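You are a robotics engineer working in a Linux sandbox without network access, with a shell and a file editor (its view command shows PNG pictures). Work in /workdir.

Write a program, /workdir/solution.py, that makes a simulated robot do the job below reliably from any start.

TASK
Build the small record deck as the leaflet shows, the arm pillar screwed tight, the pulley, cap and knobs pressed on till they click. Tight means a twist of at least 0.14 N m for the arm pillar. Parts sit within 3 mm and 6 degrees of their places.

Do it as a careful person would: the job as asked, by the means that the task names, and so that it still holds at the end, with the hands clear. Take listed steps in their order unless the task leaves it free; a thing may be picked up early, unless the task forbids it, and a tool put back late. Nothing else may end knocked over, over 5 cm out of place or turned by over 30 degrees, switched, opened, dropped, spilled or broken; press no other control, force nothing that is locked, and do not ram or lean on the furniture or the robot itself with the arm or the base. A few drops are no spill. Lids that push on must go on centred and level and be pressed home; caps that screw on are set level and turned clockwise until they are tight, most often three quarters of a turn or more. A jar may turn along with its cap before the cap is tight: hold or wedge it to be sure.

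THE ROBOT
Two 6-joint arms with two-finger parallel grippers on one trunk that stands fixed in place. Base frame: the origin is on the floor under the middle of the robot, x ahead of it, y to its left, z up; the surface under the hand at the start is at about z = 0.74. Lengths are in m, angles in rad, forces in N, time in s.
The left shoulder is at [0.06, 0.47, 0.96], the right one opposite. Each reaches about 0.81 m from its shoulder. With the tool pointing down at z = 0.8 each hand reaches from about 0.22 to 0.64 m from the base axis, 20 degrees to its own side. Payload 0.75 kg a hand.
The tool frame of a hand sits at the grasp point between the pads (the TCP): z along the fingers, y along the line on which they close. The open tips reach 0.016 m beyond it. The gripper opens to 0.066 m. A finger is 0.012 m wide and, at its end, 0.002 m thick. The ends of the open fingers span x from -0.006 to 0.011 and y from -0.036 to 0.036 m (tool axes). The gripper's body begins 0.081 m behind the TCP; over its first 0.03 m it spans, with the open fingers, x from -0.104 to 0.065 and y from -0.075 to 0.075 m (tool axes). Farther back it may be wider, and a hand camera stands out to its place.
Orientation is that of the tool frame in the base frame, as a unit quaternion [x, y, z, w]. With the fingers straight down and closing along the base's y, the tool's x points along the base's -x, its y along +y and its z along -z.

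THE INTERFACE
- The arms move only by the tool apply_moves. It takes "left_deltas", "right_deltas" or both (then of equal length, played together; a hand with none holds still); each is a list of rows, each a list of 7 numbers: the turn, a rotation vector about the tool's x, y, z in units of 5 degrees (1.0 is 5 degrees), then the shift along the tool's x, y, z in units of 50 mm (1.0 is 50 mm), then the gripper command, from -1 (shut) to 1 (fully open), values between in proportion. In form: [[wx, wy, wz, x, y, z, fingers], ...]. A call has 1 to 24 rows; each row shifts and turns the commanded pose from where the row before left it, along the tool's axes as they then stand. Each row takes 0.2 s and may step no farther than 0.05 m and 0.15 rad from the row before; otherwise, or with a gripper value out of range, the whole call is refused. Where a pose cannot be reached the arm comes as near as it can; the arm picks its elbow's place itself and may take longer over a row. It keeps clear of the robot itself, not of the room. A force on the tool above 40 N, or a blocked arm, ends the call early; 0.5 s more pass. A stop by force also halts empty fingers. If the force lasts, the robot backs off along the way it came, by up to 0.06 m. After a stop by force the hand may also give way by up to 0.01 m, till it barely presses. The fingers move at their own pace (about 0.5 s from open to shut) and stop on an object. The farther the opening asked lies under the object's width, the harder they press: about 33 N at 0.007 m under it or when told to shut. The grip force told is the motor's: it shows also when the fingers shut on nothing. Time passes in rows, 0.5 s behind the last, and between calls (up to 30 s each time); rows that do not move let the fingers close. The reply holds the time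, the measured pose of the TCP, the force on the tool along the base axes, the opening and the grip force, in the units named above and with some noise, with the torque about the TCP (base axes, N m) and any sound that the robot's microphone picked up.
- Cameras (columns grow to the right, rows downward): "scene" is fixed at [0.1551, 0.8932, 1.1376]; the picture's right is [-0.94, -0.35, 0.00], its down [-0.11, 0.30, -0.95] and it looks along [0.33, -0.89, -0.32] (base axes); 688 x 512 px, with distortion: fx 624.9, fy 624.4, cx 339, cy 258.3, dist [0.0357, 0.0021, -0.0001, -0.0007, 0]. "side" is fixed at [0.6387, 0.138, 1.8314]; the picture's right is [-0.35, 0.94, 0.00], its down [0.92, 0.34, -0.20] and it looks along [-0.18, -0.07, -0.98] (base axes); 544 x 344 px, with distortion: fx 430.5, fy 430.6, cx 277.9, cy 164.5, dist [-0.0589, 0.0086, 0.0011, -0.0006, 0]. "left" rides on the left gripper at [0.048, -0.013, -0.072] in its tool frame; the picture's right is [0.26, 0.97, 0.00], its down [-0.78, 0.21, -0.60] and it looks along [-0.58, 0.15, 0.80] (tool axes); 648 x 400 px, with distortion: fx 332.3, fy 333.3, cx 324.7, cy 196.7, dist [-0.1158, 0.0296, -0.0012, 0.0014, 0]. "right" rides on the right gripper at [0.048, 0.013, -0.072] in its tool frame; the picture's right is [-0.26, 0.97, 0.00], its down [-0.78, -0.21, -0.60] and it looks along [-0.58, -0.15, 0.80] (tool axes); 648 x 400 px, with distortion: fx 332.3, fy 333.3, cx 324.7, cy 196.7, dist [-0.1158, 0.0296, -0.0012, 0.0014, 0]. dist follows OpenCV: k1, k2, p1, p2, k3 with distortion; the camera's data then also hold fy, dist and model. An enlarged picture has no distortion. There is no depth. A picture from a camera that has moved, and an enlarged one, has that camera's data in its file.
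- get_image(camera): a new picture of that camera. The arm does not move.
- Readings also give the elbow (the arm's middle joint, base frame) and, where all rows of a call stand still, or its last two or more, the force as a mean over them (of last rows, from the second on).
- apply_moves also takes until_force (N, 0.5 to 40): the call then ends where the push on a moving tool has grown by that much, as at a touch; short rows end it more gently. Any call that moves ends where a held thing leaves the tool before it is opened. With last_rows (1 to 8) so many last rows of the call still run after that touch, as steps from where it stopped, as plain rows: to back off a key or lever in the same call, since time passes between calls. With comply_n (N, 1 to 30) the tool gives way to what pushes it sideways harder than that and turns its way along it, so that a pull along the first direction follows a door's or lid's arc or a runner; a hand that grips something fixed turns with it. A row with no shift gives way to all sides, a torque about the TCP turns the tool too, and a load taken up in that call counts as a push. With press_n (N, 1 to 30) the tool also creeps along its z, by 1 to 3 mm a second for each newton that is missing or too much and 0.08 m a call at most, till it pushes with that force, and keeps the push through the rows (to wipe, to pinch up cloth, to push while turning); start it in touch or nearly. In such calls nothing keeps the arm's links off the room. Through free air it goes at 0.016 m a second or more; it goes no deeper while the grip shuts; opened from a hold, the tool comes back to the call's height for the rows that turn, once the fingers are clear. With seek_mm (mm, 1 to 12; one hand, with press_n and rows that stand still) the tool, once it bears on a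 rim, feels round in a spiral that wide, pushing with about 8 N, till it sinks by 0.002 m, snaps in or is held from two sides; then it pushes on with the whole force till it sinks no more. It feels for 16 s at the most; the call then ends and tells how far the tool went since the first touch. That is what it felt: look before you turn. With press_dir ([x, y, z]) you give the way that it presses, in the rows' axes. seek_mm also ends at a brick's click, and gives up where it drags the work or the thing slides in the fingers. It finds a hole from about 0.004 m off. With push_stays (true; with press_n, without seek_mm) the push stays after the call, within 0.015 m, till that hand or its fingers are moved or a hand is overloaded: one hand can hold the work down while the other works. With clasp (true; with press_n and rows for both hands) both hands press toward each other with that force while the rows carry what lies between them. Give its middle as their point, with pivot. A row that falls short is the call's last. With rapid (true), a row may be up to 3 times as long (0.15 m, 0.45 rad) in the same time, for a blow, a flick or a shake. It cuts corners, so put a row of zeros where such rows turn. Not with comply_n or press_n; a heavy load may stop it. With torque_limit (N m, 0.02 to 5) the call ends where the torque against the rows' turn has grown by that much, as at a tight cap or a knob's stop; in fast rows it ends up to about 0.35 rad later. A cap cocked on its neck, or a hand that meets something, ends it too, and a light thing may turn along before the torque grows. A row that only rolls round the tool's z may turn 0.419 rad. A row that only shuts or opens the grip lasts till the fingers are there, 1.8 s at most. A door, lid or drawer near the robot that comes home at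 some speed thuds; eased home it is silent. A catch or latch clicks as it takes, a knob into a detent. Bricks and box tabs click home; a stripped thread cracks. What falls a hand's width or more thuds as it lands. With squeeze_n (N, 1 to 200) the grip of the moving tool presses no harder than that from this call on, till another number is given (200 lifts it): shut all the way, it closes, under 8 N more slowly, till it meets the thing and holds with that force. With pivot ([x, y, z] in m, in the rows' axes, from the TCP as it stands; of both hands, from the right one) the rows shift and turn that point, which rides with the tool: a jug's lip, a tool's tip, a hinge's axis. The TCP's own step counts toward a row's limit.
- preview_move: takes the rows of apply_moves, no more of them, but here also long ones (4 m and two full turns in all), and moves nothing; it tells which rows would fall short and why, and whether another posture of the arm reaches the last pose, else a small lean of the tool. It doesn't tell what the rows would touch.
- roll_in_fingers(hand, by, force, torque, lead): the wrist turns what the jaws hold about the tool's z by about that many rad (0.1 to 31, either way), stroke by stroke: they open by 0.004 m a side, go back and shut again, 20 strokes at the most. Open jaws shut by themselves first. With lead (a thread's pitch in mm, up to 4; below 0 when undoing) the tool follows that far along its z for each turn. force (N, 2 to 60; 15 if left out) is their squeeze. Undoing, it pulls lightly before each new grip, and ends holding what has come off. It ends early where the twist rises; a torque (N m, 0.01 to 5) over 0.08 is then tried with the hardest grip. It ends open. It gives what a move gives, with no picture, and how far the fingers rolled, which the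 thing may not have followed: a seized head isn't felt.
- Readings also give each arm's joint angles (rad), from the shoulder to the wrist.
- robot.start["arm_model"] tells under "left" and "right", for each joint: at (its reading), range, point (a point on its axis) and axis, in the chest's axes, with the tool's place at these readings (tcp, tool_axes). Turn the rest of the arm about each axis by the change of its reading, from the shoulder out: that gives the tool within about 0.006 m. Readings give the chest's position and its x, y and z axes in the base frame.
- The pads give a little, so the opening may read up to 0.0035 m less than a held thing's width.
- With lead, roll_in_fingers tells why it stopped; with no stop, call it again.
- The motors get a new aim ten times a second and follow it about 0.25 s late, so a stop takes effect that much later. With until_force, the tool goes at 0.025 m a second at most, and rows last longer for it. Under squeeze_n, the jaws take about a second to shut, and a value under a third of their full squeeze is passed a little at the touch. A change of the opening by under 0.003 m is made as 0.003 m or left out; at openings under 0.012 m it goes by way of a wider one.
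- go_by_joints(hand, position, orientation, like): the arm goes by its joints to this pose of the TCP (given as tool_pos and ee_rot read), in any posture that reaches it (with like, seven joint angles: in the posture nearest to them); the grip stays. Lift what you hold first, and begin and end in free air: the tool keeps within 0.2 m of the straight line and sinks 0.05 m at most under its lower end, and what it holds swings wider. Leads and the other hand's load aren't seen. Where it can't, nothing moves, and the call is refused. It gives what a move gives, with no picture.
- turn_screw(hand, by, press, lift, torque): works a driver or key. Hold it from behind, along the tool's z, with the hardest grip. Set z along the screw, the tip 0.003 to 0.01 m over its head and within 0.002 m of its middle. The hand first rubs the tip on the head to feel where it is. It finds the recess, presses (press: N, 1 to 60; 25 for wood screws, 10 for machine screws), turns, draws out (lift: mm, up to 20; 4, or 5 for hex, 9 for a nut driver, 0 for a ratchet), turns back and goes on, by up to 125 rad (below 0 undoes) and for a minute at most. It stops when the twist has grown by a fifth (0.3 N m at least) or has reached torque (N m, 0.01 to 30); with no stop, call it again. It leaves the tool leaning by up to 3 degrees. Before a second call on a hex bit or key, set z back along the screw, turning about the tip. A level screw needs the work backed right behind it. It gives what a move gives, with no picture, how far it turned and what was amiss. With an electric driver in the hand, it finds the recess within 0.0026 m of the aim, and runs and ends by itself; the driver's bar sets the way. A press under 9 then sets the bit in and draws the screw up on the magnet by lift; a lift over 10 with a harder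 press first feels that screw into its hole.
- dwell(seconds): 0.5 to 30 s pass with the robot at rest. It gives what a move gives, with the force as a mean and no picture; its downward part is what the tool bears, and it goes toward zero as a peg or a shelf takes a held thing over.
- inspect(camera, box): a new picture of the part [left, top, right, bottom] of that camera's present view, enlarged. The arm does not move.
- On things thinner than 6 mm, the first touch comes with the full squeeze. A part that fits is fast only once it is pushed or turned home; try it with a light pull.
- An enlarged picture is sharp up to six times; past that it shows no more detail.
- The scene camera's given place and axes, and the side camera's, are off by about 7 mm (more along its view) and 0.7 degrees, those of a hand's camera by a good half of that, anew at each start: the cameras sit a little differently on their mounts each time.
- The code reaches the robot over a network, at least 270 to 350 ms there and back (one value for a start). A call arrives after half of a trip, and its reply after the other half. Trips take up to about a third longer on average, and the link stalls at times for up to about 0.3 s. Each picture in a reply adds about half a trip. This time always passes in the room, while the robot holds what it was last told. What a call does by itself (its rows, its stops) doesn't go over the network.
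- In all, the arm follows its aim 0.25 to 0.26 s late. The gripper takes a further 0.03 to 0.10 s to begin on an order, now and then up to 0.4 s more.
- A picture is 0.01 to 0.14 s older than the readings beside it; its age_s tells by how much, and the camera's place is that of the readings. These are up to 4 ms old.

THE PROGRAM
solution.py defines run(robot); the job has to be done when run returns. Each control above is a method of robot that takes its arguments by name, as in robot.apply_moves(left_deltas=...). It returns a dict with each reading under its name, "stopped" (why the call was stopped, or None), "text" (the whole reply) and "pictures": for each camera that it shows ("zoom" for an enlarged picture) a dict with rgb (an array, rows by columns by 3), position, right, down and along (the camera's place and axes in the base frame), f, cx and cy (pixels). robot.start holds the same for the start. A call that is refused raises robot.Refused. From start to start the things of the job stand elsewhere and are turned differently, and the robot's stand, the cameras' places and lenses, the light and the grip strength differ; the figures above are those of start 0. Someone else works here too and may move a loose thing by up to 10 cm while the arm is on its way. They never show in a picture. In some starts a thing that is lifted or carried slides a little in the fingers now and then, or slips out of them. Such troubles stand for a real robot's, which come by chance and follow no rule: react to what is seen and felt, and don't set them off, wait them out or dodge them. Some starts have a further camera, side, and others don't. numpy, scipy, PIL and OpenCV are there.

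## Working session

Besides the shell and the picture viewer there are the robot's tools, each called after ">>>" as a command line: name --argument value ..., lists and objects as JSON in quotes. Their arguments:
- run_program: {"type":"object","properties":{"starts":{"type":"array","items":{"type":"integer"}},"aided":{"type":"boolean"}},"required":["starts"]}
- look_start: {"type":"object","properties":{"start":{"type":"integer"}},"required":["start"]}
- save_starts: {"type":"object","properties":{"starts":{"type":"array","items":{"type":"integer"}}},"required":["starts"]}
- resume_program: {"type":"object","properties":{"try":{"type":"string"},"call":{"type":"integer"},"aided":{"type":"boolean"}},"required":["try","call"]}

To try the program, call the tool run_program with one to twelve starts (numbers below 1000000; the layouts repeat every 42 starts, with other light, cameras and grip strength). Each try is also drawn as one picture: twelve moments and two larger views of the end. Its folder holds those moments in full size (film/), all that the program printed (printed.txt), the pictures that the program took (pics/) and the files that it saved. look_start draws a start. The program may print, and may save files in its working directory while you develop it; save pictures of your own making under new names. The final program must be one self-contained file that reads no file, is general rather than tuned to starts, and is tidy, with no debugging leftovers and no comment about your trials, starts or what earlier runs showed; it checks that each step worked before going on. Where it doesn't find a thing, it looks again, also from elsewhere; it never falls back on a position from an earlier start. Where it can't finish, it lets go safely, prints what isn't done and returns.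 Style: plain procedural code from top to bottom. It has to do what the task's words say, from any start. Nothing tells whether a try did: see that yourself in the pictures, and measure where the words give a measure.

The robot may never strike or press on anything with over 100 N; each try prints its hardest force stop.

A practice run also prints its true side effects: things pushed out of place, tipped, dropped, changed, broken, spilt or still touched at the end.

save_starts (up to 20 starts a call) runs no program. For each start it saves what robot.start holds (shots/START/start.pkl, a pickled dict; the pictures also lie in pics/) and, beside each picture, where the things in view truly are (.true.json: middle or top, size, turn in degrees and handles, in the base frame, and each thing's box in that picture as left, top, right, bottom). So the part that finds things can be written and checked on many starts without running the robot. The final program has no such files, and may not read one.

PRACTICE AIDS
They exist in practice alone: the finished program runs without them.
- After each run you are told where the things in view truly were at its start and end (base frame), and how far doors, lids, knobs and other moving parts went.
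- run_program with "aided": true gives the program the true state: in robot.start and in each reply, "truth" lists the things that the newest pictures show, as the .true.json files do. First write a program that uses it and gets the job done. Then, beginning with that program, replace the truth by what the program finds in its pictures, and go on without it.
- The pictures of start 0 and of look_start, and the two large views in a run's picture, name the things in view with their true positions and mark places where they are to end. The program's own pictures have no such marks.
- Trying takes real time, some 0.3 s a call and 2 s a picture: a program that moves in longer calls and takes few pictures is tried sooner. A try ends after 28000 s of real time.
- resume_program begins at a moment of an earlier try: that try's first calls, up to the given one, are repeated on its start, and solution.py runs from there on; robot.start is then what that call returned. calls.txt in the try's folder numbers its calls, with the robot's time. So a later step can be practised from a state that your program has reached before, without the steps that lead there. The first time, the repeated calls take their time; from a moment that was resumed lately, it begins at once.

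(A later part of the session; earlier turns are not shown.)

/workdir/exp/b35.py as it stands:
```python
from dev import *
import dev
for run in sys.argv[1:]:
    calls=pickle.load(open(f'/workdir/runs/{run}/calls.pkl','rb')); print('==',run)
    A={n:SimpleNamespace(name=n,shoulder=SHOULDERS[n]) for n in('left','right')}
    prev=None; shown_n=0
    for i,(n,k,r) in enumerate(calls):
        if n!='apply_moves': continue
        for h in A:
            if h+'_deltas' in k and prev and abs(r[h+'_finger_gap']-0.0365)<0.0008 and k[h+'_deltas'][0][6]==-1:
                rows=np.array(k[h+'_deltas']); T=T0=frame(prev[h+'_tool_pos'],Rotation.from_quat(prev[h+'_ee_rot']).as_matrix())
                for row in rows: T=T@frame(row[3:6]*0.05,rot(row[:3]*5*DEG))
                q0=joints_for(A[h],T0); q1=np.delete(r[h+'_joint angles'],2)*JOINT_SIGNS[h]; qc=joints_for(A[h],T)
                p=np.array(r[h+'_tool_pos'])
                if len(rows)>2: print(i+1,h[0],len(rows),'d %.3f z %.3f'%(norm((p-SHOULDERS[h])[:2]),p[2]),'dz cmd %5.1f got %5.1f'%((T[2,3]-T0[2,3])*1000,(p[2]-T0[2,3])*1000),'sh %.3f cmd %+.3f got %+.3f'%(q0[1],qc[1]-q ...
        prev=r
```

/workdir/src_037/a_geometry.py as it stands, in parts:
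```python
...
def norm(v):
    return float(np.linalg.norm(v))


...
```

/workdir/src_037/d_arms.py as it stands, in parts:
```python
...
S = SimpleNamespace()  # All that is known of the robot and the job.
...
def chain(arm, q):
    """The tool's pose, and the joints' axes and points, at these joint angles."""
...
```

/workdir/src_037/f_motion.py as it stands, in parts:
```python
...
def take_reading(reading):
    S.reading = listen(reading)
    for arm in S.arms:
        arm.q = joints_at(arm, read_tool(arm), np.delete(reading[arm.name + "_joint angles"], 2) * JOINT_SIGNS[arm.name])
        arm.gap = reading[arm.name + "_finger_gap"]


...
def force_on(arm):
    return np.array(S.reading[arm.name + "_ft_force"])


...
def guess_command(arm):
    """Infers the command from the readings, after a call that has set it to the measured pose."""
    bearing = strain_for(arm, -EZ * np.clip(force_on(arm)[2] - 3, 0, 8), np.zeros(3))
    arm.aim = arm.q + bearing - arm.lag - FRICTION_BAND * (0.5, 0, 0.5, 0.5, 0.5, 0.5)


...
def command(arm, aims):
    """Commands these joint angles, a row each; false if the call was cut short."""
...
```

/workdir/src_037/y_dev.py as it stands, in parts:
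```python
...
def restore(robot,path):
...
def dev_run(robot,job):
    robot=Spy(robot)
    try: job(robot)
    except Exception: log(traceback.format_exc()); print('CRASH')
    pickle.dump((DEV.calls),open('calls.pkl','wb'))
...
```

```bash
cd /workdir && cat src/y_dev.py exp/run_a.py exp/res.py dev.py; cat exp/pl4.py
```

```text
# ================================================================ development hooks
import pickle, time, traceback, os
np.set_printoptions(precision=2,suppress=True,linewidth=220)
U6=np.r_[[1000]*3,[57.3]*3]
DEV=SimpleNamespace(views=[],calls=[],n=0,k=0,last_truth=None,log=None,t0=time.time())
class Spy:
    def __init__(s,r): s.r=r; s.start=r.start; s.Refused=r.Refused
    def __getattr__(s,name):
        def call(**k):
            DEV.n+=1; r=getattr(s.r,name)(**k)
            DEV.calls.append((name,k,{a:b for a,b in r.items() if a!='pictures'}))
            if r.get('truth'): DEV.last_truth=r['truth']
            extra=[l for l in r.get('text','').split('\n') if l and not l.startswith(('left','right','t:','chest'))]
            if name not in('get_image','inspect') and (r.get('stopped') or any(w in r['text'] for w in('heard','reach'))): log('  !',name,r.get('stopped'),' | '.join(extra)[:300])
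            return r
        return call
def log(*a):
    if DEV.log is None: DEV.log=open('log.txt','w')
    print('%4d %4.0f'%(DEV.n,time.time()-DEV.t0),*a,file=DEV.log,flush=True)
def dev_draw(view,items,scale=1):
    img=np.ascontiguousarray(view.rgb[:,:,::-1])
    for k,(shape,T) in enumerate(items):
        e,px,n,d=visible_edges(shape,T,view,7)
        for p in px: cv2.circle(img,(int(p[0]*16),int(p[1]*16)),14,[(0,255,0),(255,0,255),(0,255,255),(255,255,0)][k%4],-1,cv2.LINE_AA,4)
    return img
def dev_pack(v):
    d={k:x for k,x in vars(v).items() if k not in('levels','cache','arm','blockers','carried','rgb')}
    d['png']=cv2.imencode('.jpg',v.rgb,[cv2.IMWRITE_JPEG_QUALITY,95,cv2.IMWRITE_JPEG_SAMPLING_FACTOR,cv2.IMWRITE_JPEG_SAMPLING_FACTOR_444])[1]; d['arm']=v.arm.name; d['gap']=v.arm.gap
    return d
def note(what,part,fit,views,more=None):
    if what=='checkpoint':
        if os.path.exists('ck_%d%s.pkl'%([p is part for p in S.parts].index(True),part.name)): return log('AGAIN',part.name)
        take_reading(S.robot.dwell(seconds=0.5)); return checkpoint('%d%s'%([p is part for p in S.parts].index(True),part.name))
    if what=='found': DEV.views=views; dev_dump(board=S.board); DEV.views=views=[]
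    DEV.k+=1; s=''
    if fit is not None:
        s='merit %.2f edge %.2f n %d'%(getattr(fit,'merit',0),fit.score,fit.count)
        if what=='measure' or what=='plinth': s+=' moved %s'%(twist_between(more,fit.pose)*U6); more=None
        else: s+=' at %s axis %s'%(carry(fit.pose,part.middle)*1000,fit.pose[:3,2])
    name=part.name if part else 'plinth'
    for i,v in enumerate(views):
        os.makedirs('n',exist_ok=True)
        cv2.imwrite('n/%03d_%s_%s%d.jpg'%(DEV.k,what,name,i),dev_draw(v,[(SHAPES[name],fit.pose)] if fit else []))
    if views: pickle.dump(dict(views=[dict(dev_pack(v),blockers=v.blockers) for v in views],pose=fit and fit.pose,name=name,green=views[0].arm.__dict__.get('green')),open('n/%03d.pkl'%DEV.k,'wb'))
    log('#%d'%DEV.k,what,name,s,'' if more is None else more)
def dev_dump(**more):
    pickle.dump(dict(views=[dev_pack(v) for v in DEV.views],calls=DEV.calls,n0=DEV.n-len(DEV.calls),cal=S.calibration,doubt=S.doubt,
        mounts={a.name:(a.mount,a.given_mount) for a in S.arms},**more),open('dev.pkl','wb'))
def checkpoint(tag):
    robot=S.robot; S.robot=None; reading=S.reading; S.reading={k:v for k,v in reading.items() if k!='pictures'}
    for seen in S.sightings: seen.rgb=None
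    pickle.dump((vars(S),DEV.n),open('ck_%s.pkl'%tag,'wb')); S.robot=robot; log('CHECKPOINT',tag,DEV.n)
def restore(robot,path):
    d,DEV.n=pickle.load(open(path,'rb')); vars(S).update(d); S.robot=robot
    old=S.parts; S.parts=list_parts()
    for a,b in zip(old,S.parts):
        for key in ('pose','mounted','fastened','done','last_seen','clicks'):
            if hasattr(a,key): setattr(b,key,getattr(a,key))
        for arm in S.arms:
            if arm.held is a: arm.held=b
    if 'left_tool_pos' in robot.start: take_reading(robot.start)
def dev_run(robot,job):
    robot=Spy(robot)
    try: job(robot)
    except Exception: log(traceback.format_exc()); print('CRASH')
    pickle.dump((DEV.calls),open('calls.pkl','wb'))
def true_of(label):
    return [t for t in (DEV.last_truth or []) if label.split()[-1] in t['name']]
whole_job=run
def run(robot): dev_run(robot,whole_job)
def job(robot):
    restore(robot,'/workdir/runs/032_start55/ck_8headshell.pkl')
    mount(part_named('headshell'))
def run(robot): dev_run(robot,job)
import os, glob, pickle, json, sys, time
ROOT=os.path.dirname(os.path.abspath(__file__)) if '__file__' in globals() and 'dev.py' in __file__ else '/workdir'
def source(): return ''.join(open(f).read() for f in sorted(glob.glob('/workdir/src/[a-w]_*.py')))
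exec(compile(source(),'lib','exec'))
np.set_printoptions(precision=3,suppress=True,linewidth=200)
from mont import mont
def draw(view,items,scale=1,crop=None):
    img=np.ascontiguousarray(view.rgb[:,:,::-1]); 
    if scale!=1: img=cv2.resize(img,None,fx=scale,fy=scale,interpolation=cv2.INTER_CUBIC)
    allp=[]
    for k,(shape,T) in enumerate(items):
        e,px,n,d=visible_edges(shape,T,view,3/scale)
        px=(px+0.5)*scale-0.5; allp.append(px)
        for p in px: cv2.circle(img,(int(p[0]*16),int(p[1]*16)),8,[(0,255,0),(255,0,255),(0,255,255),(255,255,0)][k%4],-1,cv2.LINE_AA,4)
    if crop and len(allp[0]):
        lo=np.maximum(allp[0].min(0)-crop,0).astype(int); hi=(allp[0].max(0)+crop).astype(int); img=img[lo[1]:hi[1],lo[0]:hi[0]]
    return img
def fitsz(img,w,h):
    s=min(w/img.shape[1],h/img.shape[0]); return cv2.resize(img,None,fx=s,fy=s,interpolation=cv2.INTER_AREA if s<1 else cv2.INTER_CUBIC)
NAMES={'deck plinth':'plinth','idler wheel':'idler','platter spindle':'spindle','deck platter':'platter','record weight':'weight','arm rest':'rest','tone arm':'arm','counterweight':'counterweight','headshell':'headshell','motor pulley':'pulley','arm pillar':'pillar','pivot cap':'cap','deck knob':'knob'}
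def true_pose(t):
    n=NAMES[t['name']]; R=rot(EZ*t['yaw']*DEG); c=np.array(t['centre'])
    if n=='plinth': return frame([c[0],c[1],0.75+PLINTH_TOP],R)
    if n=='counterweight': R=R@rot(EX*np.pi/2)
    s=SHAPES[n].corners; return frame(c-R@(s.min(0)+s.max(0))/2,R)
class FakeRobot: pass
def load(run):
    """offline state from a run's dev.pkl"""
    import glob
    d=pickle.load(open(f'/workdir/runs/{run}/dev.pkl','rb'))
    S.board,S.parts,S.arms,S.clicks=None,[],[],0
    for n,name in enumerate(('left','right')):
        S.arms.append(SimpleNamespace(name=name,shoulder=SHOULDERS[name],held=None,grasp=None,opening=FULL_GAP,gap=0.066,state=slice(n*len(ARM_SPREADS),(n+1)*len(ARM_SPREADS)),mount=d['mounts'][name][0],given_mount=d['mounts'][name][1]))
    views=[]
    for p in d['views']:
        p=dict(p); rgb=cv2.imdecode(p.pop('png'),1); arm=S.arms[p.pop('arm')=='right']
        v=SimpleNamespace(**p,rgb=rgb,levels=[rgb],cache={},arm=arm)
        v.carried=[(fingers(v.gap),np.eye(4))]; place_view(v,v.tool); views.append(v)
    S.calibration,S.doubt=d['cal'],d['doubt']; S.prior=(S.calibration.copy(),S.doubt); S.sightings=[]
    return d,views
U6=np.r_[[1000]*3,[57.3]*3]
SURVEYS=(2,3,5,6,7,9,10,11,13,14,15,16)
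def survey_run(st,run='012'):
    d,views=load(f'{run}_start{st}'); S.board=d['board']
    th={}
    for f in glob.glob(f'/workdir/shots/{st%42}/pics/*.true.json'):
        for t in json.load(open(f))['things']: th[(t['name'],tuple(t['centre']))]=t
    th=list(th.values()); B=[t for t in th if 'board' in t['name']][0]; P=[t for t in th if t['name']=='deck plinth'][0]
    off=np.r_[(plinth_pose()[:3,3]-P['centre'])[:2],S.board[2,3]-0.75]
    S.random=np.random.default_rng(0)
    truth=[dict(t,name=NAMES[t['name']],centre=np.array(t['centre'])+off,T=shifted(true_pose(t),off)) for t in th if t['name'] in NAMES and t['name']!='deck plinth']
    return views,truth,(S.board[:3,3]-off-B['centre'])[:2]*1000,off*1000
def note(*a,**k): pass
def noted(run,k,i=0):
    d=pickle.load(open(f'/workdir/runs/{run}/n/{k:03d}.pkl','rb')); p=dict(d['views'][i]); rgb=cv2.imdecode(p.pop('png'),1)
    p['arm']=SimpleNamespace(green=d['green'],name=p['arm']); return SimpleNamespace(**p,rgb=rgb,levels=[rgb],cache={}),d['pose']
def rectify(view,T,origin,u,v,su,sv,px=10,gamma=0.6):
    a,b=np.meshgrid(np.arange(su[0],su[1],1/px),np.arange(sv[1],sv[0],-1/px))
    P=(np.array(origin)+a[...,None]*u+b[...,None]*v)*MM; pix=project(view,carry(T,P.reshape(-1,3)))[0].reshape(a.shape+(2,))
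    im=cv2.remap(view.rgb[:,:,::-1].copy(),pix.astype(np.float32),None,cv2.INTER_CUBIC); im=((im/255.)**gamma*255).astype(np.uint8)
    for x in range(int(np.ceil(su[0]/5))*5,int(su[1])+1,5):
        for y in range(int(np.ceil(sv[0]/5))*5,int(sv[1])+1,5):
            c=(int((x-su[0])*px),int((sv[1]-y)*px)); cv2.circle(im,c,2,(0,0,255) if x==0 or y==0 else (0,255,0),-1)
            if x==int(np.ceil(su[0]/5))*5: cv2.putText(im,str(y),(c[0]+3,c[1]+4),0,.4,(0,255,255))
    return im
def state(run,tag):
    d,n=pickle.load(open(f'/workdir/runs/{run}/ck_{tag}.pkl','rb')); vars(S).update(d); old=S.parts; S.parts=list_parts()
    for a,b in zip(old,S.parts):
        for key in ('pose','mounted','fastened','done','last_seen'): setattr(b,key,getattr(a,key))
from dev import *
exec(open('/workdir/exp/pl1.py').read().split("if __name__")[0])
load('012_start2'); 
def drag_plinth(d):
    global s
    s+='[drag %s %s %dmm]'%(d.arm.name[0],(d.post[:2]*1000).round(),d.distance*1000); place_plinth(d.end)
import dev; dev.drag_plinth=drag_plinth
for st in map(int,sys.argv[1:]):
    S.parts=list_parts(); layout(st,np.random.default_rng(st)); out=[]; t0=time.time(); S.first_plinth=plinth_pose()
    for p in S.parts:
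        s=''
        for k in range(7):
            if p.pose is None: s+='?'; break
            stranded=stranded_knob(p)
            m=None if stranded else plan_pick(p)
            if m is None:
                try: make_room(stranded or p); continue
                except Setback:
                    s+='NOROOM'
                    if stranded: continue
                    break
            s+='%s%d'%(m.arm.name[0].upper(),round(angle_between(p.grasps.poses[m.grasp][:3,2],-EZ)/DEG))+('(%.1f)'%m.own_cost if m.own_cost>0.6 else '')
            a=m.arm; a.held=p; a.grasp=inv(p.grasps.poses[m.grasp]); a.gap=m.width; p.pose=None
            r=plan_place(a,m.places); a.held=None
            if r is None: s+='NOPLACE'; break
            if r[1]:
                if m.cost-m.own_cost>0.8: s+='{%.1f}'%(m.cost-m.own_cost)
                break
            p.pose=r[0]@a.grasp
        p.pose=inv(plinth_pose())@base_pose(p)@p.seat; p.mounted=True
        if p.fastening=='click':
            try:
                c,a,T,tip=plan_press(p); s+='<%.1f %s%d m%.2f d%d>'%(c,a.name[0],round(angle_between(T[:3,2],-EZ)/DEG),reach_margin(a,T),norm((T[:3,3]-a.shoulder)[:2])*1000)
            except Setback: s+='<NOPRESS>'
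        out.append(p.name[:3]+':'+s)
    print(st,'%ds'%(time.time()-t0),*out,flush=True)
```

```bash
cd /workdir && ls runs/*/calls.pkl; ./py exp/b35.py 042_start34 042_start33 042_start35 042_start37 042_start39 042_start41 042_start75 042_start117 | cut -c1-200
```

```text
runs/022_start0/calls.pkl
runs/022_start17/calls.pkl
runs/022_start2/calls.pkl
runs/022_start4/calls.pkl
runs/022_start8/calls.pkl
runs/025_start10/calls.pkl
runs/025_start7/calls.pkl
runs/027_start7/calls.pkl
runs/035_start42/calls.pkl
runs/035_start47/calls.pkl
runs/035_start48/calls.pkl
runs/035_start55/calls.pkl
runs/036_start47/calls.pkl
runs/036_start48/calls.pkl
runs/036_start51/calls.pkl
runs/036_start55/calls.pkl
runs/037_start42/calls.pkl
runs/037_start53/calls.pkl
runs/037_start54/calls.pkl
runs/037_start56/calls.pkl
runs/037_start57/calls.pkl
runs/037_start58/calls.pkl
runs/037_start59/calls.pkl
runs/037_start60/calls.pkl
runs/042_start117/calls.pkl
runs/042_start33/calls.pkl
runs/042_start34/calls.pkl
runs/042_start35/calls.pkl
runs/042_start37/calls.pkl
runs/042_start39/calls.pkl
runs/042_start41/calls.pkl
runs/042_start75/calls.pkl
== 042_start34
264 l 6 d 0.586 z 0.796 dz cmd  35.6 got   3.1 sh 0.904 cmd -0.055 got -0.000 el 1.04 cmd -0.013 got -0.011 F [-0.4 -0.2 -8.9] 
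265 l 8 d 0.584 z 0.806 dz cmd  15.0 got  10.2 sh 0.902 cmd -0.022 got -0.014 el 1.03 cmd -0.010 got -0.008 F [ 2.  -0.8 -8.3] 
267 l 15 d 0.573 z 0.807 dz cmd  -1.3 got   0.7 sh 0.888 cmd -0.050 got -0.050 el 1.02 cmd +0.103 got +0.099 F [ 8.8 -9.3 -5.4] 
269 l 6 d 0.577 z 0.801 dz cmd -36.1 got  -6.3 sh 0.838 cmd +0.061 got +0.010 el 1.12 cmd +0.007 got +0.006 F [-0.6  0.6 -1.9] 
273 l 3 d 0.578 z 0.794 dz cmd  16.0 got   0.3 sh 0.860 cmd -0.024 got +0.000 el 1.13 cmd -0.007 got -0.001 F [ 3.6 -3.7 -3.8] 
334 r 6 d 0.704 z 0.782 dz cmd  35.4 got  -0.2 sh 1.142 cmd -0.058 got -0.004 el 0.75 cmd +0.006 got -0.000 F [ 3.9  5.  -4.9] 
335 r 9 d 0.700 z 0.784 dz cmd  15.0 got   1.2 sh 1.138 cmd -0.027 got -0.014 el 0.75 cmd +0.002 got +0.015 F [ 3.5  3.4 -7.5] 
337 r 24 d 0.690 z 0.784 dz cmd  84.5 got   0.7 sh 1.126 cmd -0.254 got -0.021 el 0.76 cmd +0.251 got +0.026 F [ 2.5  3.  -2.1] now the measured one
338 r 24 d 0.670 z 0.787 dz cmd 262.5 got   2.4 sh 1.103 cmd -0.743 got -0.051 el 0.79 cmd +0.423 got +0.062 F [-3.7 -4.8  0.8] now the measured one
339 r 24 d 0.660 z 0.787 dz cmd 255.7 got   0.4 sh 1.053 cmd -0.674 got -0.002 el 0.85 cmd +0.333 got -0.020 F [ 2.4  3.9 -0.5] now the measured one
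340 r 24 d 0.651 z 0.790 dz cmd 252.9 got   2.6 sh 1.050 cmd -0.659 got -0.003 el 0.83 cmd +0.328 got -0.020 F [-3.4 -3.4 -2.1] now the measured one
341 r 24 d 0.642 z 0.795 dz cmd 252.3 got   5.1 sh 1.048 cmd -0.654 got -0.001 el 0.81 cmd +0.327 got -0.031 F [ 2.9  3.4 -2.3] now the measured one
342 r 24 d 0.629 z 0.795 dz cmd 243.0 got   0.0 sh 1.047 cmd -0.633 got +0.002 el 0.78 cmd +0.331 got -0.018 F [-3.7 -5.1 -3.4] now the measured one
343 r 24 d 0.622 z 0.807 dz cmd 247.9 got  12.0 sh 1.047 cmd -0.638 got +0.004 el 0.77 cmd +0.328 got -0.057 F [ 3.2  3.9 -2.6] now the measured one
344 r 24 d 0.610 z 0.810 dz cmd 243.4 got   3.5 sh 1.051 cmd -0.657 got -0.000 el 0.71 cmd +0.377 got -0.020 F [-2.8 -3.6 -3.3] now the measured one
345 r 24 d 0.599 z 0.815 dz cmd 246.1 got   4.4 sh 1.049 cmd -0.659 got +0.002 el 0.69 cmd +0.370 got -0.024 F [-0.3 -0.2 -2.2] now the measured one
346 r 24 d 0.586 z 0.820 dz cmd 244.3 got   5.7 sh 1.052 cmd -0.656 got +0.000 el 0.67 cmd +0.371 got -0.022 F [-2.4 -3.8 -3.6] now the measured one
347 r 24 d 0.575 z 0.834 dz cmd 118.5 got  13.5 sh 1.051 cmd -0.265 got +0.005 el 0.65 cmd +0.107 got -0.052 F [ 0.   0.3 -3.2] now the measured one
348 r 24 d 0.574 z 0.874 dz cmd 149.5 got  40.0 sh 1.059 cmd -0.349 got +0.025 el 0.59 cmd +0.162 got -0.182 F [ 0.1  2.3 -2.2] now the measured one
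349 r 24 d 0.572 z 0.868 dz cmd 102.0 got  -5.6 sh 1.084 cmd -0.430 got -0.007 el 0.41 cmd +0.469 got +0.033 F [-6.3 -7.7 -4.9] now the measured one
== 042_start33
343 l 6 d 0.618 z 0.793 dz cmd  31.7 got   0.6 sh 0.913 cmd -0.068 got -0.014 el 1.50 cmd +0.021 got +0.012 F [ 5.3 -3.9 -9.2] 
344 l 9 d 0.617 z 0.808 dz cmd  16.0 got  14.6 sh 0.899 cmd -0.037 got -0.037 el 1.52 cmd +0.012 got +0.012 F [ 3.8 -2.7 -9.3] 
346 l 24 d 0.746 z 0.863 dz cmd  26.6 got  55.1 sh 0.863 cmd +0.254 got +0.210 el 1.53 cmd -0.714 got -0.697 F [-1.5  1.1 -1.1] 
350 l 6 d 0.751 z 0.864 dz cmd   8.5 got   3.4 sh 1.075 cmd +0.014 got +0.021 el 0.83 cmd -0.039 got -0.041 F [-4.3  6.8  0. ] 
366 l 3 d 0.749 z 0.830 dz cmd  15.8 got  -0.2 sh 1.147 cmd -0.024 got +0.000 el 0.81 cmd +0.006 got -0.002 F [ 1.3 -1.4 -5.1] 
== 042_start35
238 l 6 d 0.504 z 0.802 dz cmd  30.2 got   6.7 sh 0.635 cmd -0.057 got -0.014 el 1.56 cmd -0.007 got -0.004 F [-0.5  0.5 -7.8] 
239 l 8 d 0.504 z 0.816 dz cmd  15.2 got  14.2 sh 0.622 cmd -0.028 got -0.025 el 1.55 cmd -0.008 got -0.010 F [ 0.3  0.7 -8.5] 
241 l 24 d 0.605 z 0.877 dz cmd  38.4 got  61.4 sh 0.597 cmd +0.349 got +0.304 el 1.54 cmd -0.801 got -0.788 F [ 3.5 -2.5 -1.8] 
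244 l 6 d 0.609 z 0.869 dz cmd  -2.8 got  -7.8 sh 0.902 cmd +0.017 got +0.028 el 0.75 cmd -0.020 got -0.029 F [-4.   3.5 -3.5] 
254 l 3 d 0.609 z 0.838 dz cmd  12.6 got   0.2 sh 0.940 cmd -0.012 got -0.001 el 0.82 cmd -0.016 got +0.001 F [-1.3  3.1 -3.5] 
== 042_start37
211 l 6 d 0.496 z 0.797 dz cmd  34.9 got   6.4 sh 0.705 cmd -0.060 got -0.010 el 1.42 cmd -0.019 got -0.004 F [ 1.3 -0.4 -8.2] 
212 l 8 d 0.496 z 0.812 dz cmd  15.1 got  14.9 sh 0.694 cmd -0.026 got -0.026 el 1.42 cmd -0.009 got -0.009 F [ 3.4 -0.7 -8.5] 
214 l 24 d 0.558 z 0.869 dz cmd  37.3 got  56.5 sh 0.668 cmd +0.200 got +0.166 el 1.41 cmd -0.511 got -0.511 F [ 2.1 -1.5 -2.2] 
218 l 5 d 0.561 z 0.863 dz cmd  -4.4 got  -5.2 sh 0.833 cmd +0.004 got +0.008 el 0.90 cmd +0.008 got -0.001 F [ 0.6 -1.6 -2.5] 
237 l 3 d 0.560 z 0.831 dz cmd  11.4 got   0.1 sh 0.870 cmd -0.014 got -0.001 el 0.96 cmd -0.011 got +0.003 F [ 4.6 -6.8 -0.8] 
== 042_start39
420 l 6 d 0.598 z 0.792 dz cmd  31.6 got   0.0 sh 0.802 cmd -0.063 got -0.008 el 1.40 cmd +0.011 got +0.010 F [ 3.9 -3.6 -7.4] 
421 l 9 d 0.598 z 0.806 dz cmd  19.8 got  13.5 sh 0.795 cmd -0.030 got -0.025 el 1.41 cmd -0.015 got -0.006 F [ 2.7 -2.  -7.4] 
423 l 24 d 0.706 z 0.865 dz cmd  21.6 got  59.4 sh 0.769 cmd +0.347 got +0.303 el 1.40 cmd -0.806 got -0.826 F [ 2.4 -2.6 -2.3] 
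427 l 5 d 0.708 z 0.864 dz cmd   5.4 got   1.0 sh 1.076 cmd +0.003 got +0.001 el 0.57 cmd -0.011 got +0.003 F [-7.   6.8 -2.6] 
441 l 3 d 0.709 z 0.831 dz cmd  22.0 got  -0.2 sh 1.091 cmd -0.020 got +0.002 el 0.67 cmd -0.020 got -0.002 F [ 0.2 -0.2 -3.2] 
== 042_start41
213 l 6 d 0.374 z 0.800 dz cmd  26.3 got   8.8 sh 0.397 cmd -0.066 got -0.022 el 2.01 cmd -0.007 got -0.003 F [-0.3  0.6 -9. ] 
214 l 7 d 0.374 z 0.816 dz cmd  15.1 got  15.8 sh 0.374 cmd -0.036 got -0.039 el 2.01 cmd -0.008 got -0.005 F [ 0.2 -0.3 -8.8] 
216 l 24 d 0.579 z 0.878 dz cmd  60.4 got  62.6 sh 0.334 cmd +0.596 got +0.612 el 2.00 cmd -1.311 got -1.351 F [ 5.4 -6.6 -3.1] 
220 l 7 d 0.582 z 0.857 dz cmd -33.7 got -19.1 sh 0.947 cmd +0.062 got +0.036 el 0.66 cmd -0.008 got -0.006 F [-3.3  4.9 -2.9] 
228 l 3 d 0.583 z 0.830 dz cmd  13.0 got   0.0 sh 0.999 cmd -0.012 got +0.001 el 0.71 cmd -0.021 got -0.003 F [ 2.7 -4.  -0.5] 
== 042_start75
299 l 6 d 0.619 z 0.794 dz cmd  32.2 got   0.6 sh 0.909 cmd -0.067 got -0.010 el 1.50 cmd +0.014 got +0.010 F [ 6.  -4.1 -8.7] 
300 l 9 d 0.619 z 0.808 dz cmd  15.1 got  14.3 sh 0.898 cmd -0.037 got -0.036 el 1.51 cmd +0.012 got +0.010 F [ 5.8 -3.9 -9.8] 
302 l 24 d 0.710 z 0.947 dz cmd 117.2 got 139.1 sh 0.862 cmd -0.006 got -0.052 el 1.52 cmd -0.596 got -0.576 F [-8.3  7.1 -3.9] 
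303 l 13 d 0.743 z 0.853 dz cmd -98.2 got -94.1 sh 0.810 cmd +0.267 got +0.290 el 0.94 cmd -0.109 got -0.159 F [-2.6  2.2 -0.8] 
306 l 6 d 0.747 z 0.859 dz cmd   9.1 got   5.3 sh 1.098 cmd +0.012 got +0.014 el 0.79 cmd -0.037 got -0.034 F [-7.8  6.3 -0.9] 
322 l 3 d 0.747 z 0.825 dz cmd  16.4 got   0.1 sh 1.169 cmd -0.026 got -0.000 el 0.76 cmd +0.008 got -0.001 F [ 3.9 -3.2 -6.1] 
== 042_start117
341 l 6 d 0.615 z 0.789 dz cmd  32.2 got   1.1 sh 0.874 cmd -0.066 got -0.012 el 1.45 cmd +0.017 got +0.011 F [ 6.3 -4.  -8.8] 
342 l 9 d 0.614 z 0.801 dz cmd  15.0 got  12.6 sh 0.862 cmd -0.034 got -0.033 el 1.46 cmd +0.007 got +0.007 F [ 5.3 -3.1 -8.8] 
344 l 24 d 0.737 z 0.854 dz cmd  24.5 got  52.4 sh 0.829 cmd +0.314 got +0.276 el 1.47 cmd -0.789 got -0.786 F [-2.   3.1 -2.2] 
347 l 6 d 0.741 z 0.856 dz cmd  35.8 got   2.3 sh 1.105 cmd -0.040 got +0.003 el 0.68 cmd -0.004 got +0.002 F [  7.8 -10.1  -7.4] 
361 l 3 d 0.740 z 0.848 dz cmd  21.0 got   0.3 sh 1.100 cmd -0.030 got +0.001 el 0.75 cmd -0.002 got +0.001 F [ 4.7 -6.3 -6.2] 
362 l 6 d 0.740 z 0.862 dz cmd  -2.1 got  13.8 sh 1.100 cmd +0.027 got +0.005 el 0.75 cmd -0.078 got -0.075 F [-8.   9.3 -2.9] 
363 l 5 d 0.737 z 0.856 dz cmd  35.1 got  -5.7 sh 1.103 cmd -0.065 got -0.000 el 0.68 cmd +0.029 got +0.009 F [ 6.1 -9.4 -9.1] 
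364 l 5 d 0.738 z 0.855 dz cmd   3.3 got  -1.1 sh 1.102 cmd -0.008 got -0.001 el 0.69 cmd +0.016 got +0.015 F [  9.2 -12.6  -9.1] 
381 l 3 d 0.740 z 0.856 dz cmd  20.0 got   0.1 sh 1.088 cmd -0.029 got +0.001 el 0.74 cmd +0.001 got -0.003 F [ 1.9 -2.2 -7.2] 
382 l 6 d 0.743 z 0.875 dz cmd -10.8 got  18.2 sh 1.088 cmd +0.040 got +0.005 el 0.74 cmd -0.073 got -0.078 F [-8.7 10.8 -2.4] 
383 l 6 d 0.743 z 0.877 dz cmd   8.0 got   2.3 sh 1.092 cmd -0.005 got +0.001 el 0.67 cmd -0.017 got -0.011 F [ 1.1 -1.1 -4.4] 
384 l 7 d 0.741 z 0.865 dz cmd -22.9 got -12.4 sh 1.091 cmd +0.022 got +0.017 el 0.66 cmd +0.019 got -0.001 F [-0.7  1.6 -2.1] 
396 l 3 d 0.740 z 0.826 dz cmd  17.5 got  -0.1 sh 1.162 cmd -0.025 got -0.000 el 0.68 cmd +0.002 got -0.003 F [ 0.4 -1.2 -2.7] 
```

```bash
cd /workdir && cat mk && sed -n 330,340p runs/042_start34/calls.txt | cut -c1-150 && cat > exp/sh1.py <<'E'
def show(tag,arm):
    T=chain(arm,arm.q)[0]
    print(tag,'q',np.round(arm.q,3).tolist(),'lead',np.round(arm.aim-arm.q,3).tolist()[1:3],'d %.3f z %.3f'%(norm((T[:3,3]-arm.shoulder)[:2]),T[2,3]),'F',force_on(arm),(S.reading['stopped'] or '')[:50])
def probe(arm,n=5):
    for k in range(n):
        ok=command(arm,[arm.aim+np.array([0,-0.012,0,0,0.012,0])*j for j in (1,2)]); show('up',arm)
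        if not ok: break
def job(robot):
    restore(robot,'/workdir/runs/042_start34/ck_3platter.pkl')
    arm=S.arms[1]; arm.opening=0; guess_command(arm); S.arms[0].opening=S.arms[0].gap
    take_reading(robot.dwell(seconds=0.5))
    arm.aim=arm.q+np.array([0,-0.04,0,0,0,0])
    show('start',arm)
    probe(arm,3)
    command(arm,np.linspace(arm.aim,arm.aim+np.array([0,0,-0.15,0,0.15,0]),6)[1:]); show('elbow',arm)
    take_reading(robot.dwell(seconds=3)); show('dwell',arm)
    probe(arm,3)
def run(robot): dev_run(robot,job)
E
./mk exp/sh1.py
```

```text
#!/bin/bash
# mk [extra.py]: builds solution.py from the sources; with an argument adds the dev hooks and that file
cd /workdir
if [ -n "$1" ]; then cat src/[a-w]_*.py src/y_dev.py "$@" > solution.py; else cat src/[a-w]_*.py > solution.py; fi
python3 -m pyflakes solution.py 2>/dev/null | head; python3 -c "import ast;ast.parse(open('solution.py').read())"; wc -l solution.py
330 753.4 s apply_moves
331 755.5 s apply_moves
332 756.7 s apply_moves
333 758.2 s apply_moves
334 760.3 s apply_moves
335 763.0 s apply_moves
336 763.4 s inspect
337 766.9 s apply_moves
338 769.6 s apply_moves
339 772.2 s apply_moves
340 774.8 s apply_moves
2699 solution.py
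```

>>> resume_program --try "042_start34" --call 336

```text
start 34: the program ran to its end; ended at 780 s after 9 calls; force stops 0; side effects: rd platter is still touched; picture: runs/043_start34/film.png
truly, at the start (base frame, m): deck plinth middle [0.551, -0.168, 0.776], turned 178.0 degrees; idler wheel middle [0.401, 0.082, 0.756], turned 87.0 degrees; platter spindle middle [0.373, 0.264, 0.775], turned 28.0 degrees; deck platter middle [0.565, 0.174, 0.767], turned -63.0 degrees; record weight middle [0.64, -0.435, 0.758], turned -2.0 degrees; arm rest middle [0.48, -0.475, 0.776], turned -90.0 degrees; tone arm middle [0.563, -0.335, 0.77], turned -90.0 degrees; counterweight middle [0.456, -0.351, 0.762], turned -116.0 degrees; headshell middle [0.431, -0.483, 0.76], turned 107.0 degrees; motor pulley middle [0.369, -0.119, 0.757], turned 37.0 degrees; arm pillar middle [0.451, -0.424, 0.763], turned 107.0 degrees; pivot cap middle [0.491, -0.409, 0.757], turned 163.0 degrees; deck knob middle [0.427, -0.308, 0.758], turned -70.0 degrees; deck knob middle [0.661, -0.387, 0.758], turned 30.0 degrees; record deck parts board middle [0.525, -0.14, 0.756], turned -90.0 degrees
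truly, at the end (base frame, m): deck plinth middle [0.551, -0.168, 0.776], turned 178.0 degrees; idler wheel middle [0.615, -0.219, 0.795], turned 112.0 degrees; platter spindle middle [0.576, -0.176, 0.799], turned -58.0 degrees; deck platter middle [0.527, 0.047, 0.793], turned -84.0 degrees; record weight middle [0.64, -0.435, 0.758], turned -2.0 degrees; arm rest middle [0.48, -0.475, 0.776], turned -90.0 degrees; tone arm middle [0.563, -0.335, 0.77], turned -90.0 degrees; counterweight middle [0.456, -0.351, 0.762], turned -116.0 degrees; headshell middle [0.431, -0.483, 0.76], turned 107.0 degrees; motor pulley middle [0.626, -0.192, 0.795], turned -26.0 degrees; arm pillar middle [0.454, -0.423, 0.763], turned 21.0 degrees; pivot cap middle [0.491, -0.409, 0.757], turned 163.0 degrees; deck knob middle [0.427, -0.308, 0.758], turned -70.0 degrees; deck knob middle [0.661, -0.387, 0.758], turned 30.0 degrees; record deck parts board middle [0.525, -0.14, 0.756], turned -90.0 degrees; record deck leaflet middle [0.857, -0.242, 0.873], turned -86.0 degrees
start q [0.898, 1.12, 0.77, -0.287, 0.625, -2.785] lead [-0.04, 0.0] d 0.700 z 0.785 F [ 8.8 12.2 -8.4] 
up q [0.898, 1.121, 0.769, -0.279, 0.645, -2.787] lead [-0.064, 0.002] d 0.697 z 0.783 F [  7.8   9.4 -10.4] 
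up q [0.898, 1.118, 0.768, -0.279, 0.664, -2.78] lead [-0.086, 0.002] d 0.695 z 0.783 F [ 11.3  15.1 -10.5] 
up q [0.898, 1.113, 0.772, -0.277, 0.675, -2.783] lead [-0.011, -0.0] d 0.693 z 0.784 F [3.  3.9 0.5] stopped in row 2 (right hand): the arm was blocked
elbow q [0.898, 1.13, 0.626, -0.271, 0.827, -2.787] lead [-0.027, -0.004] d 0.700 z 0.815 F [-6.2 -7.7 -3.4] 
dwell q [0.898, 1.13, 0.62, -0.271, 0.83, -2.787] lead [-0.028, 0.001] d 0.700 z 0.817 F [-3.6 -6.6 -3.3] 
up q [0.898, 1.129, 0.621, -0.276, 0.856, -2.784] lead [-0.051, 0.001] d 0.696 z 0.815 F [ 2.9  2.9 -5.8] 
up q [0.898, 1.129, 0.62, -0.27, 0.871, -2.787] lead [-0.074, 0.001] d 0.694 z 0.813 F [ 6.7  7.4 -9.3] 
up q [0.898, 1.127, 0.627, -0.278, 0.889, -2.781] lead [-0.096, -0.006] d 0.690 z 0.811 F [ 15.5  19.5 -10.8]
```

```bash
cd /workdir; ls runs/038_start33 runs/038_start34; cat runs/038_start33/printed.txt runs/038_start34/printed.txt; grep -v 'apply_moves$\|inspect$\|get_image$' runs/038_start34/calls.txt | head; cat src/g_looking.py | sed -n 1,140p
```

```text
runs/038_start33:
calls.txt
film.png
printed.txt
solution.py

runs/038_start34:
calls.txt
film.png
printed.txt
solution.py
platter: the arm was stopped
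speed knob: it cannot be reached for pressing
speed knob: it cannot be reached for pressing
speed knob: it cannot be reached for pressing
speed knob: it cannot be reached for pressing
speed knob: it cannot be reached for pressing
Not done: speed knob is not known to be fast
platter: the arm was stopped
platter: the arm was stopped
platter: the arm was stopped
The record deck is built.


# ---------------------------------------------------------------- looking and calibrating

SIGHT_SLOPE = 27 * DEG  # The middle of what the fingers leave free, as an angle from the tool's axis.
CALIBRATION_VIEWS = ((0.3, 0, 0.6, 0), (0.27, -0.9, 0.5, 0.35), (0.24, -1.7, 0.3, 0.3), (0.22, 0, 0.95, 0),
                     (0.26, 0.9, 0.5, -0.35), (0.24, 1.7, 0.3, -0.3), (0.2, 0, 0.55, 0))
VIEW_SPREADS = np.r_[[0.3 * MM] * 3, [0.12 * DEG] * 3]


def tool_turned(azimuth, tilt, lean=0.0):
    """The tool's axes with the fingers tilted from straight down toward the azimuth and leant sideways."""
    return rot(EZ * azimuth) @ rot(-EY * tilt) @ rot(EX * lean) @ np.diag([-1.0, 1, -1])


def outlook(arm, tool):
    """What the hand's camera would have before it with the tool at this pose."""
    view = SimpleNamespace(**vars(arm.lens), arm=arm, pan=np.eye(4), carried=[(fingers(arm.gap), np.eye(4))])
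    view.carried += [(arm.held.shape, arm.grasp)] if arm.held else []
    place_view(view, tool)
    return view


def shot(arm, points=None):
    """A picture from a hand's camera: its whole view, or an enlarged part round these points."""
    view = outlook(arm, true_tool(arm))
    if points is None:
        picture = listen(S.robot.get_image(camera=arm.name))["pictures"][arm.name]
        arm.q = joints_at(arm, given_camera(picture) @ inv(arm.given_mount), arm.q)
    else:
        pixels, size = project(view, points)[0], np.array(view.rgb.shape[1::-1])
        half = size / 2 * np.clip((np.ptp(pixels, axis=0) / size).max() * 1.1 + 0.03, 0.25, 0.95)
        middle = np.clip((pixels.min(0) + pixels.max(0)) / 2, half, size - half)
        box = [int(value) for value in np.r_[middle - half, middle + half]]
        picture = listen(S.robot.inspect(camera=arm.name, box=box))["pictures"]["zoom"]
        camera = chain(arm, arm.q)[0] @ arm.given_mount
        arm.q = joints_at(arm, frame(picture["position"], camera[:3, :3]) @ inv(arm.given_mount), arm.q)
        view.pan = frame(R=(inv(chain(arm, arm.q)[0] @ arm.given_mount) @ given_camera(picture))[:3, :3])
    view = SimpleNamespace(**{**vars(view), **vars(make_view(picture)), "q": arm.q})
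    place_view(view, true_tool(arm))
    return view


def place_view(view, tool):
    view.tool, view.pose = tool, tool @ view.arm.mount @ view.pan
    view.blockers = [(shape, tool @ T) for shape, T in view.carried]


def facing(view, things):
    """The view with these further things hiding what lies behind them."""
    return SimpleNamespace(**{**vars(view), "blockers": view.blockers + things})


def fit_mount(arm, views):
    """Finds how the camera sits on the hand from its pictures of the open fingers."""
    views = [SimpleNamespace(**{**vars(view), "pose": arm.given_mount, "blockers": []}) for view in views]
    shape, eye = finger_edges(arm.gap), arm.given_mount[:3, 3]
    lever = np.eye(6)
    lever[:3, 3:] = np.cross(eye, np.eye(3))
    prior = lever.T @ stiffness(4 * MM, 0.25 * DEG) @ lever
    found = [hit for depth in np.arange(-20, 21, 2) * MM for view in views
             for hit in shift_search(shape, frame(arm.given_mount[:3, 2] * depth), view, 13 * MM, 0.7 * MM)]
    fits = [fit_pose(shape, frame(T[:3, 3]), views, prior, np.array([3, 2, 1, 0.7, 0.5, 0.3]) * MM, np.eye(4))
            for _, T in sorted(found, key=lambda hit: -hit[0])[:12]]
    arm.mount = inv(max(fits, key=lambda fit: fit.score).pose) @ arm.given_mount


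def sighting_slopes(arm, q, point):
    """How a thing at this point, seen from the hand, seems to shift and turn with each term of the calibration."""
    tool, axes, points = chain(arm, q + joint_errors(arm, q, S.calibration))
    joints = np.c_[np.cross(axes, point - points), axes].T
    turns = np.c_[np.cross(tool[:3, :3].T, point - tool[:3, 3]), tool[:3, :3].T].T
    slopes = np.zeros((6, len(S.calibration)))
    slopes[:, arm.state] = np.c_[joints, joints[:, 1:] * gravity_levers(arm, q),
                                 np.r_[tool[:3, :3], np.zeros((3, 3))], turns]
    return slopes


PLINTH_SLOPES = np.c_[np.zeros((6, 2 * len(ARM_SPREADS))), np.eye(6)[:, [0, 1, 2, 5]]]


def view_jitter(view, point):
    """The covariance that play in the joints adds to a pose measured from the hand."""
    lever = np.eye(6)
    lever[:3, 3:] = np.cross(point - view.tool[:3, 3], np.eye(3))
    return lever @ np.diag(VIEW_SPREADS ** 2) @ lever.T


def solve_calibration():
    """Fits the calibration to all sightings of the plinth; odd ones count for little."""
    mean, prior = S.prior[0], np.linalg.inv(S.prior[1])
    for tolerance in (3000, 300, 30, 30):
        information, gradient = prior.copy(), prior @ (mean - S.calibration)
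        for seen in S.sightings:
            miss = twist_between(plinth_pose(), true_tool(seen.arm, seen.q) @ seen.in_hand)
            slopes = PLINTH_SLOPES - sighting_slopes(seen.arm, seen.q, plinth_pose()[:3, 3])
            weighted = slopes.T @ seen.weight / (1 + miss @ seen.weight @ miss / tolerance)
            information, gradient = information + weighted @ slopes, gradient + weighted @ miss
        S.doubt = np.linalg.inv(information)
        S.calibration = S.calibration + S.doubt @ gradient


def loosen_plinth(shift, turn):
    """Allows for the plinth having been moved by about this much since it was last seen."""
    more = np.zeros(len(S.calibration))
    more[PLINTH_STATE] = shift, shift, 0, turn
    S.doubt = (S.doubt + S.doubt.T) / 2 + np.diag(more ** 2)
    S.prior, S.sightings = (S.calibration.copy(), S.doubt), []


def sight_plinth(view, things=(), least=0.42):
    """Fits the plinth in a view, feeds that into the calibration and lays the view where the plinth says it was."""
    shape, expected = SHAPES["plinth"], plinth_pose()
    place_view(view, true_tool(view.arm, view.q))
    slopes, jitter = PLINTH_SLOPES - sighting_slopes(view.arm, view.q, expected[:3, 3]), view_jitter(view, expected[:3, 3])
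    spread, clear = slopes @ S.doubt @ slopes.T + jitter, facing(view, list(things))
    fit = fit_near(shape, expected, clear, spread)
    if S.parts:
        note('plinth', None, fit, [clear], expected)
    if fit.score < least or fit.count < 60:
        return False
    free = fit_pose(shape, fit.pose, [clear], stiffness(10 * MM, 0.1), [0.3 * MM])
    S.sightings = [seen for seen in S.sightings if seen.rgb is not view.rgb] + [SimpleNamespace(
        arm=view.arm, q=view.q, rgb=view.rgb, in_hand=inv(view.tool) @ free.pose,
        weight=np.linalg.inv(np.linalg.inv(free.information) + jitter))]
    solve_calibration()
    place_view(view, plinth_pose() @ inv(fit.pose) @ view.tool)
    return True


def fit_near(shape, expected, view, spread):
    """The best fit of a shape whose pose is known to within this covariance, from several starting poses."""
    spread = (spread + spread.T) / 2
    prior, starts = np.linalg.inv(spread), [expected]
    levers = (shape.corners ** 2).sum(1)
    reach, farthest = np.sqrt(np.trace(spread[:3, :3]) + np.trace(spread[3:, 3:]) * np.array([levers.mean(), levers.max()]) / 2)
    if farthest > 2.5 * MM:
        count = int(min(60, farthest / (0.5 * MM)))
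        variances, axes = np.linalg.eigh(spread[3:, 3:])
        loosest = spread[:, 3:] @ axes[:, 2] / np.sqrt(variances[2])
```

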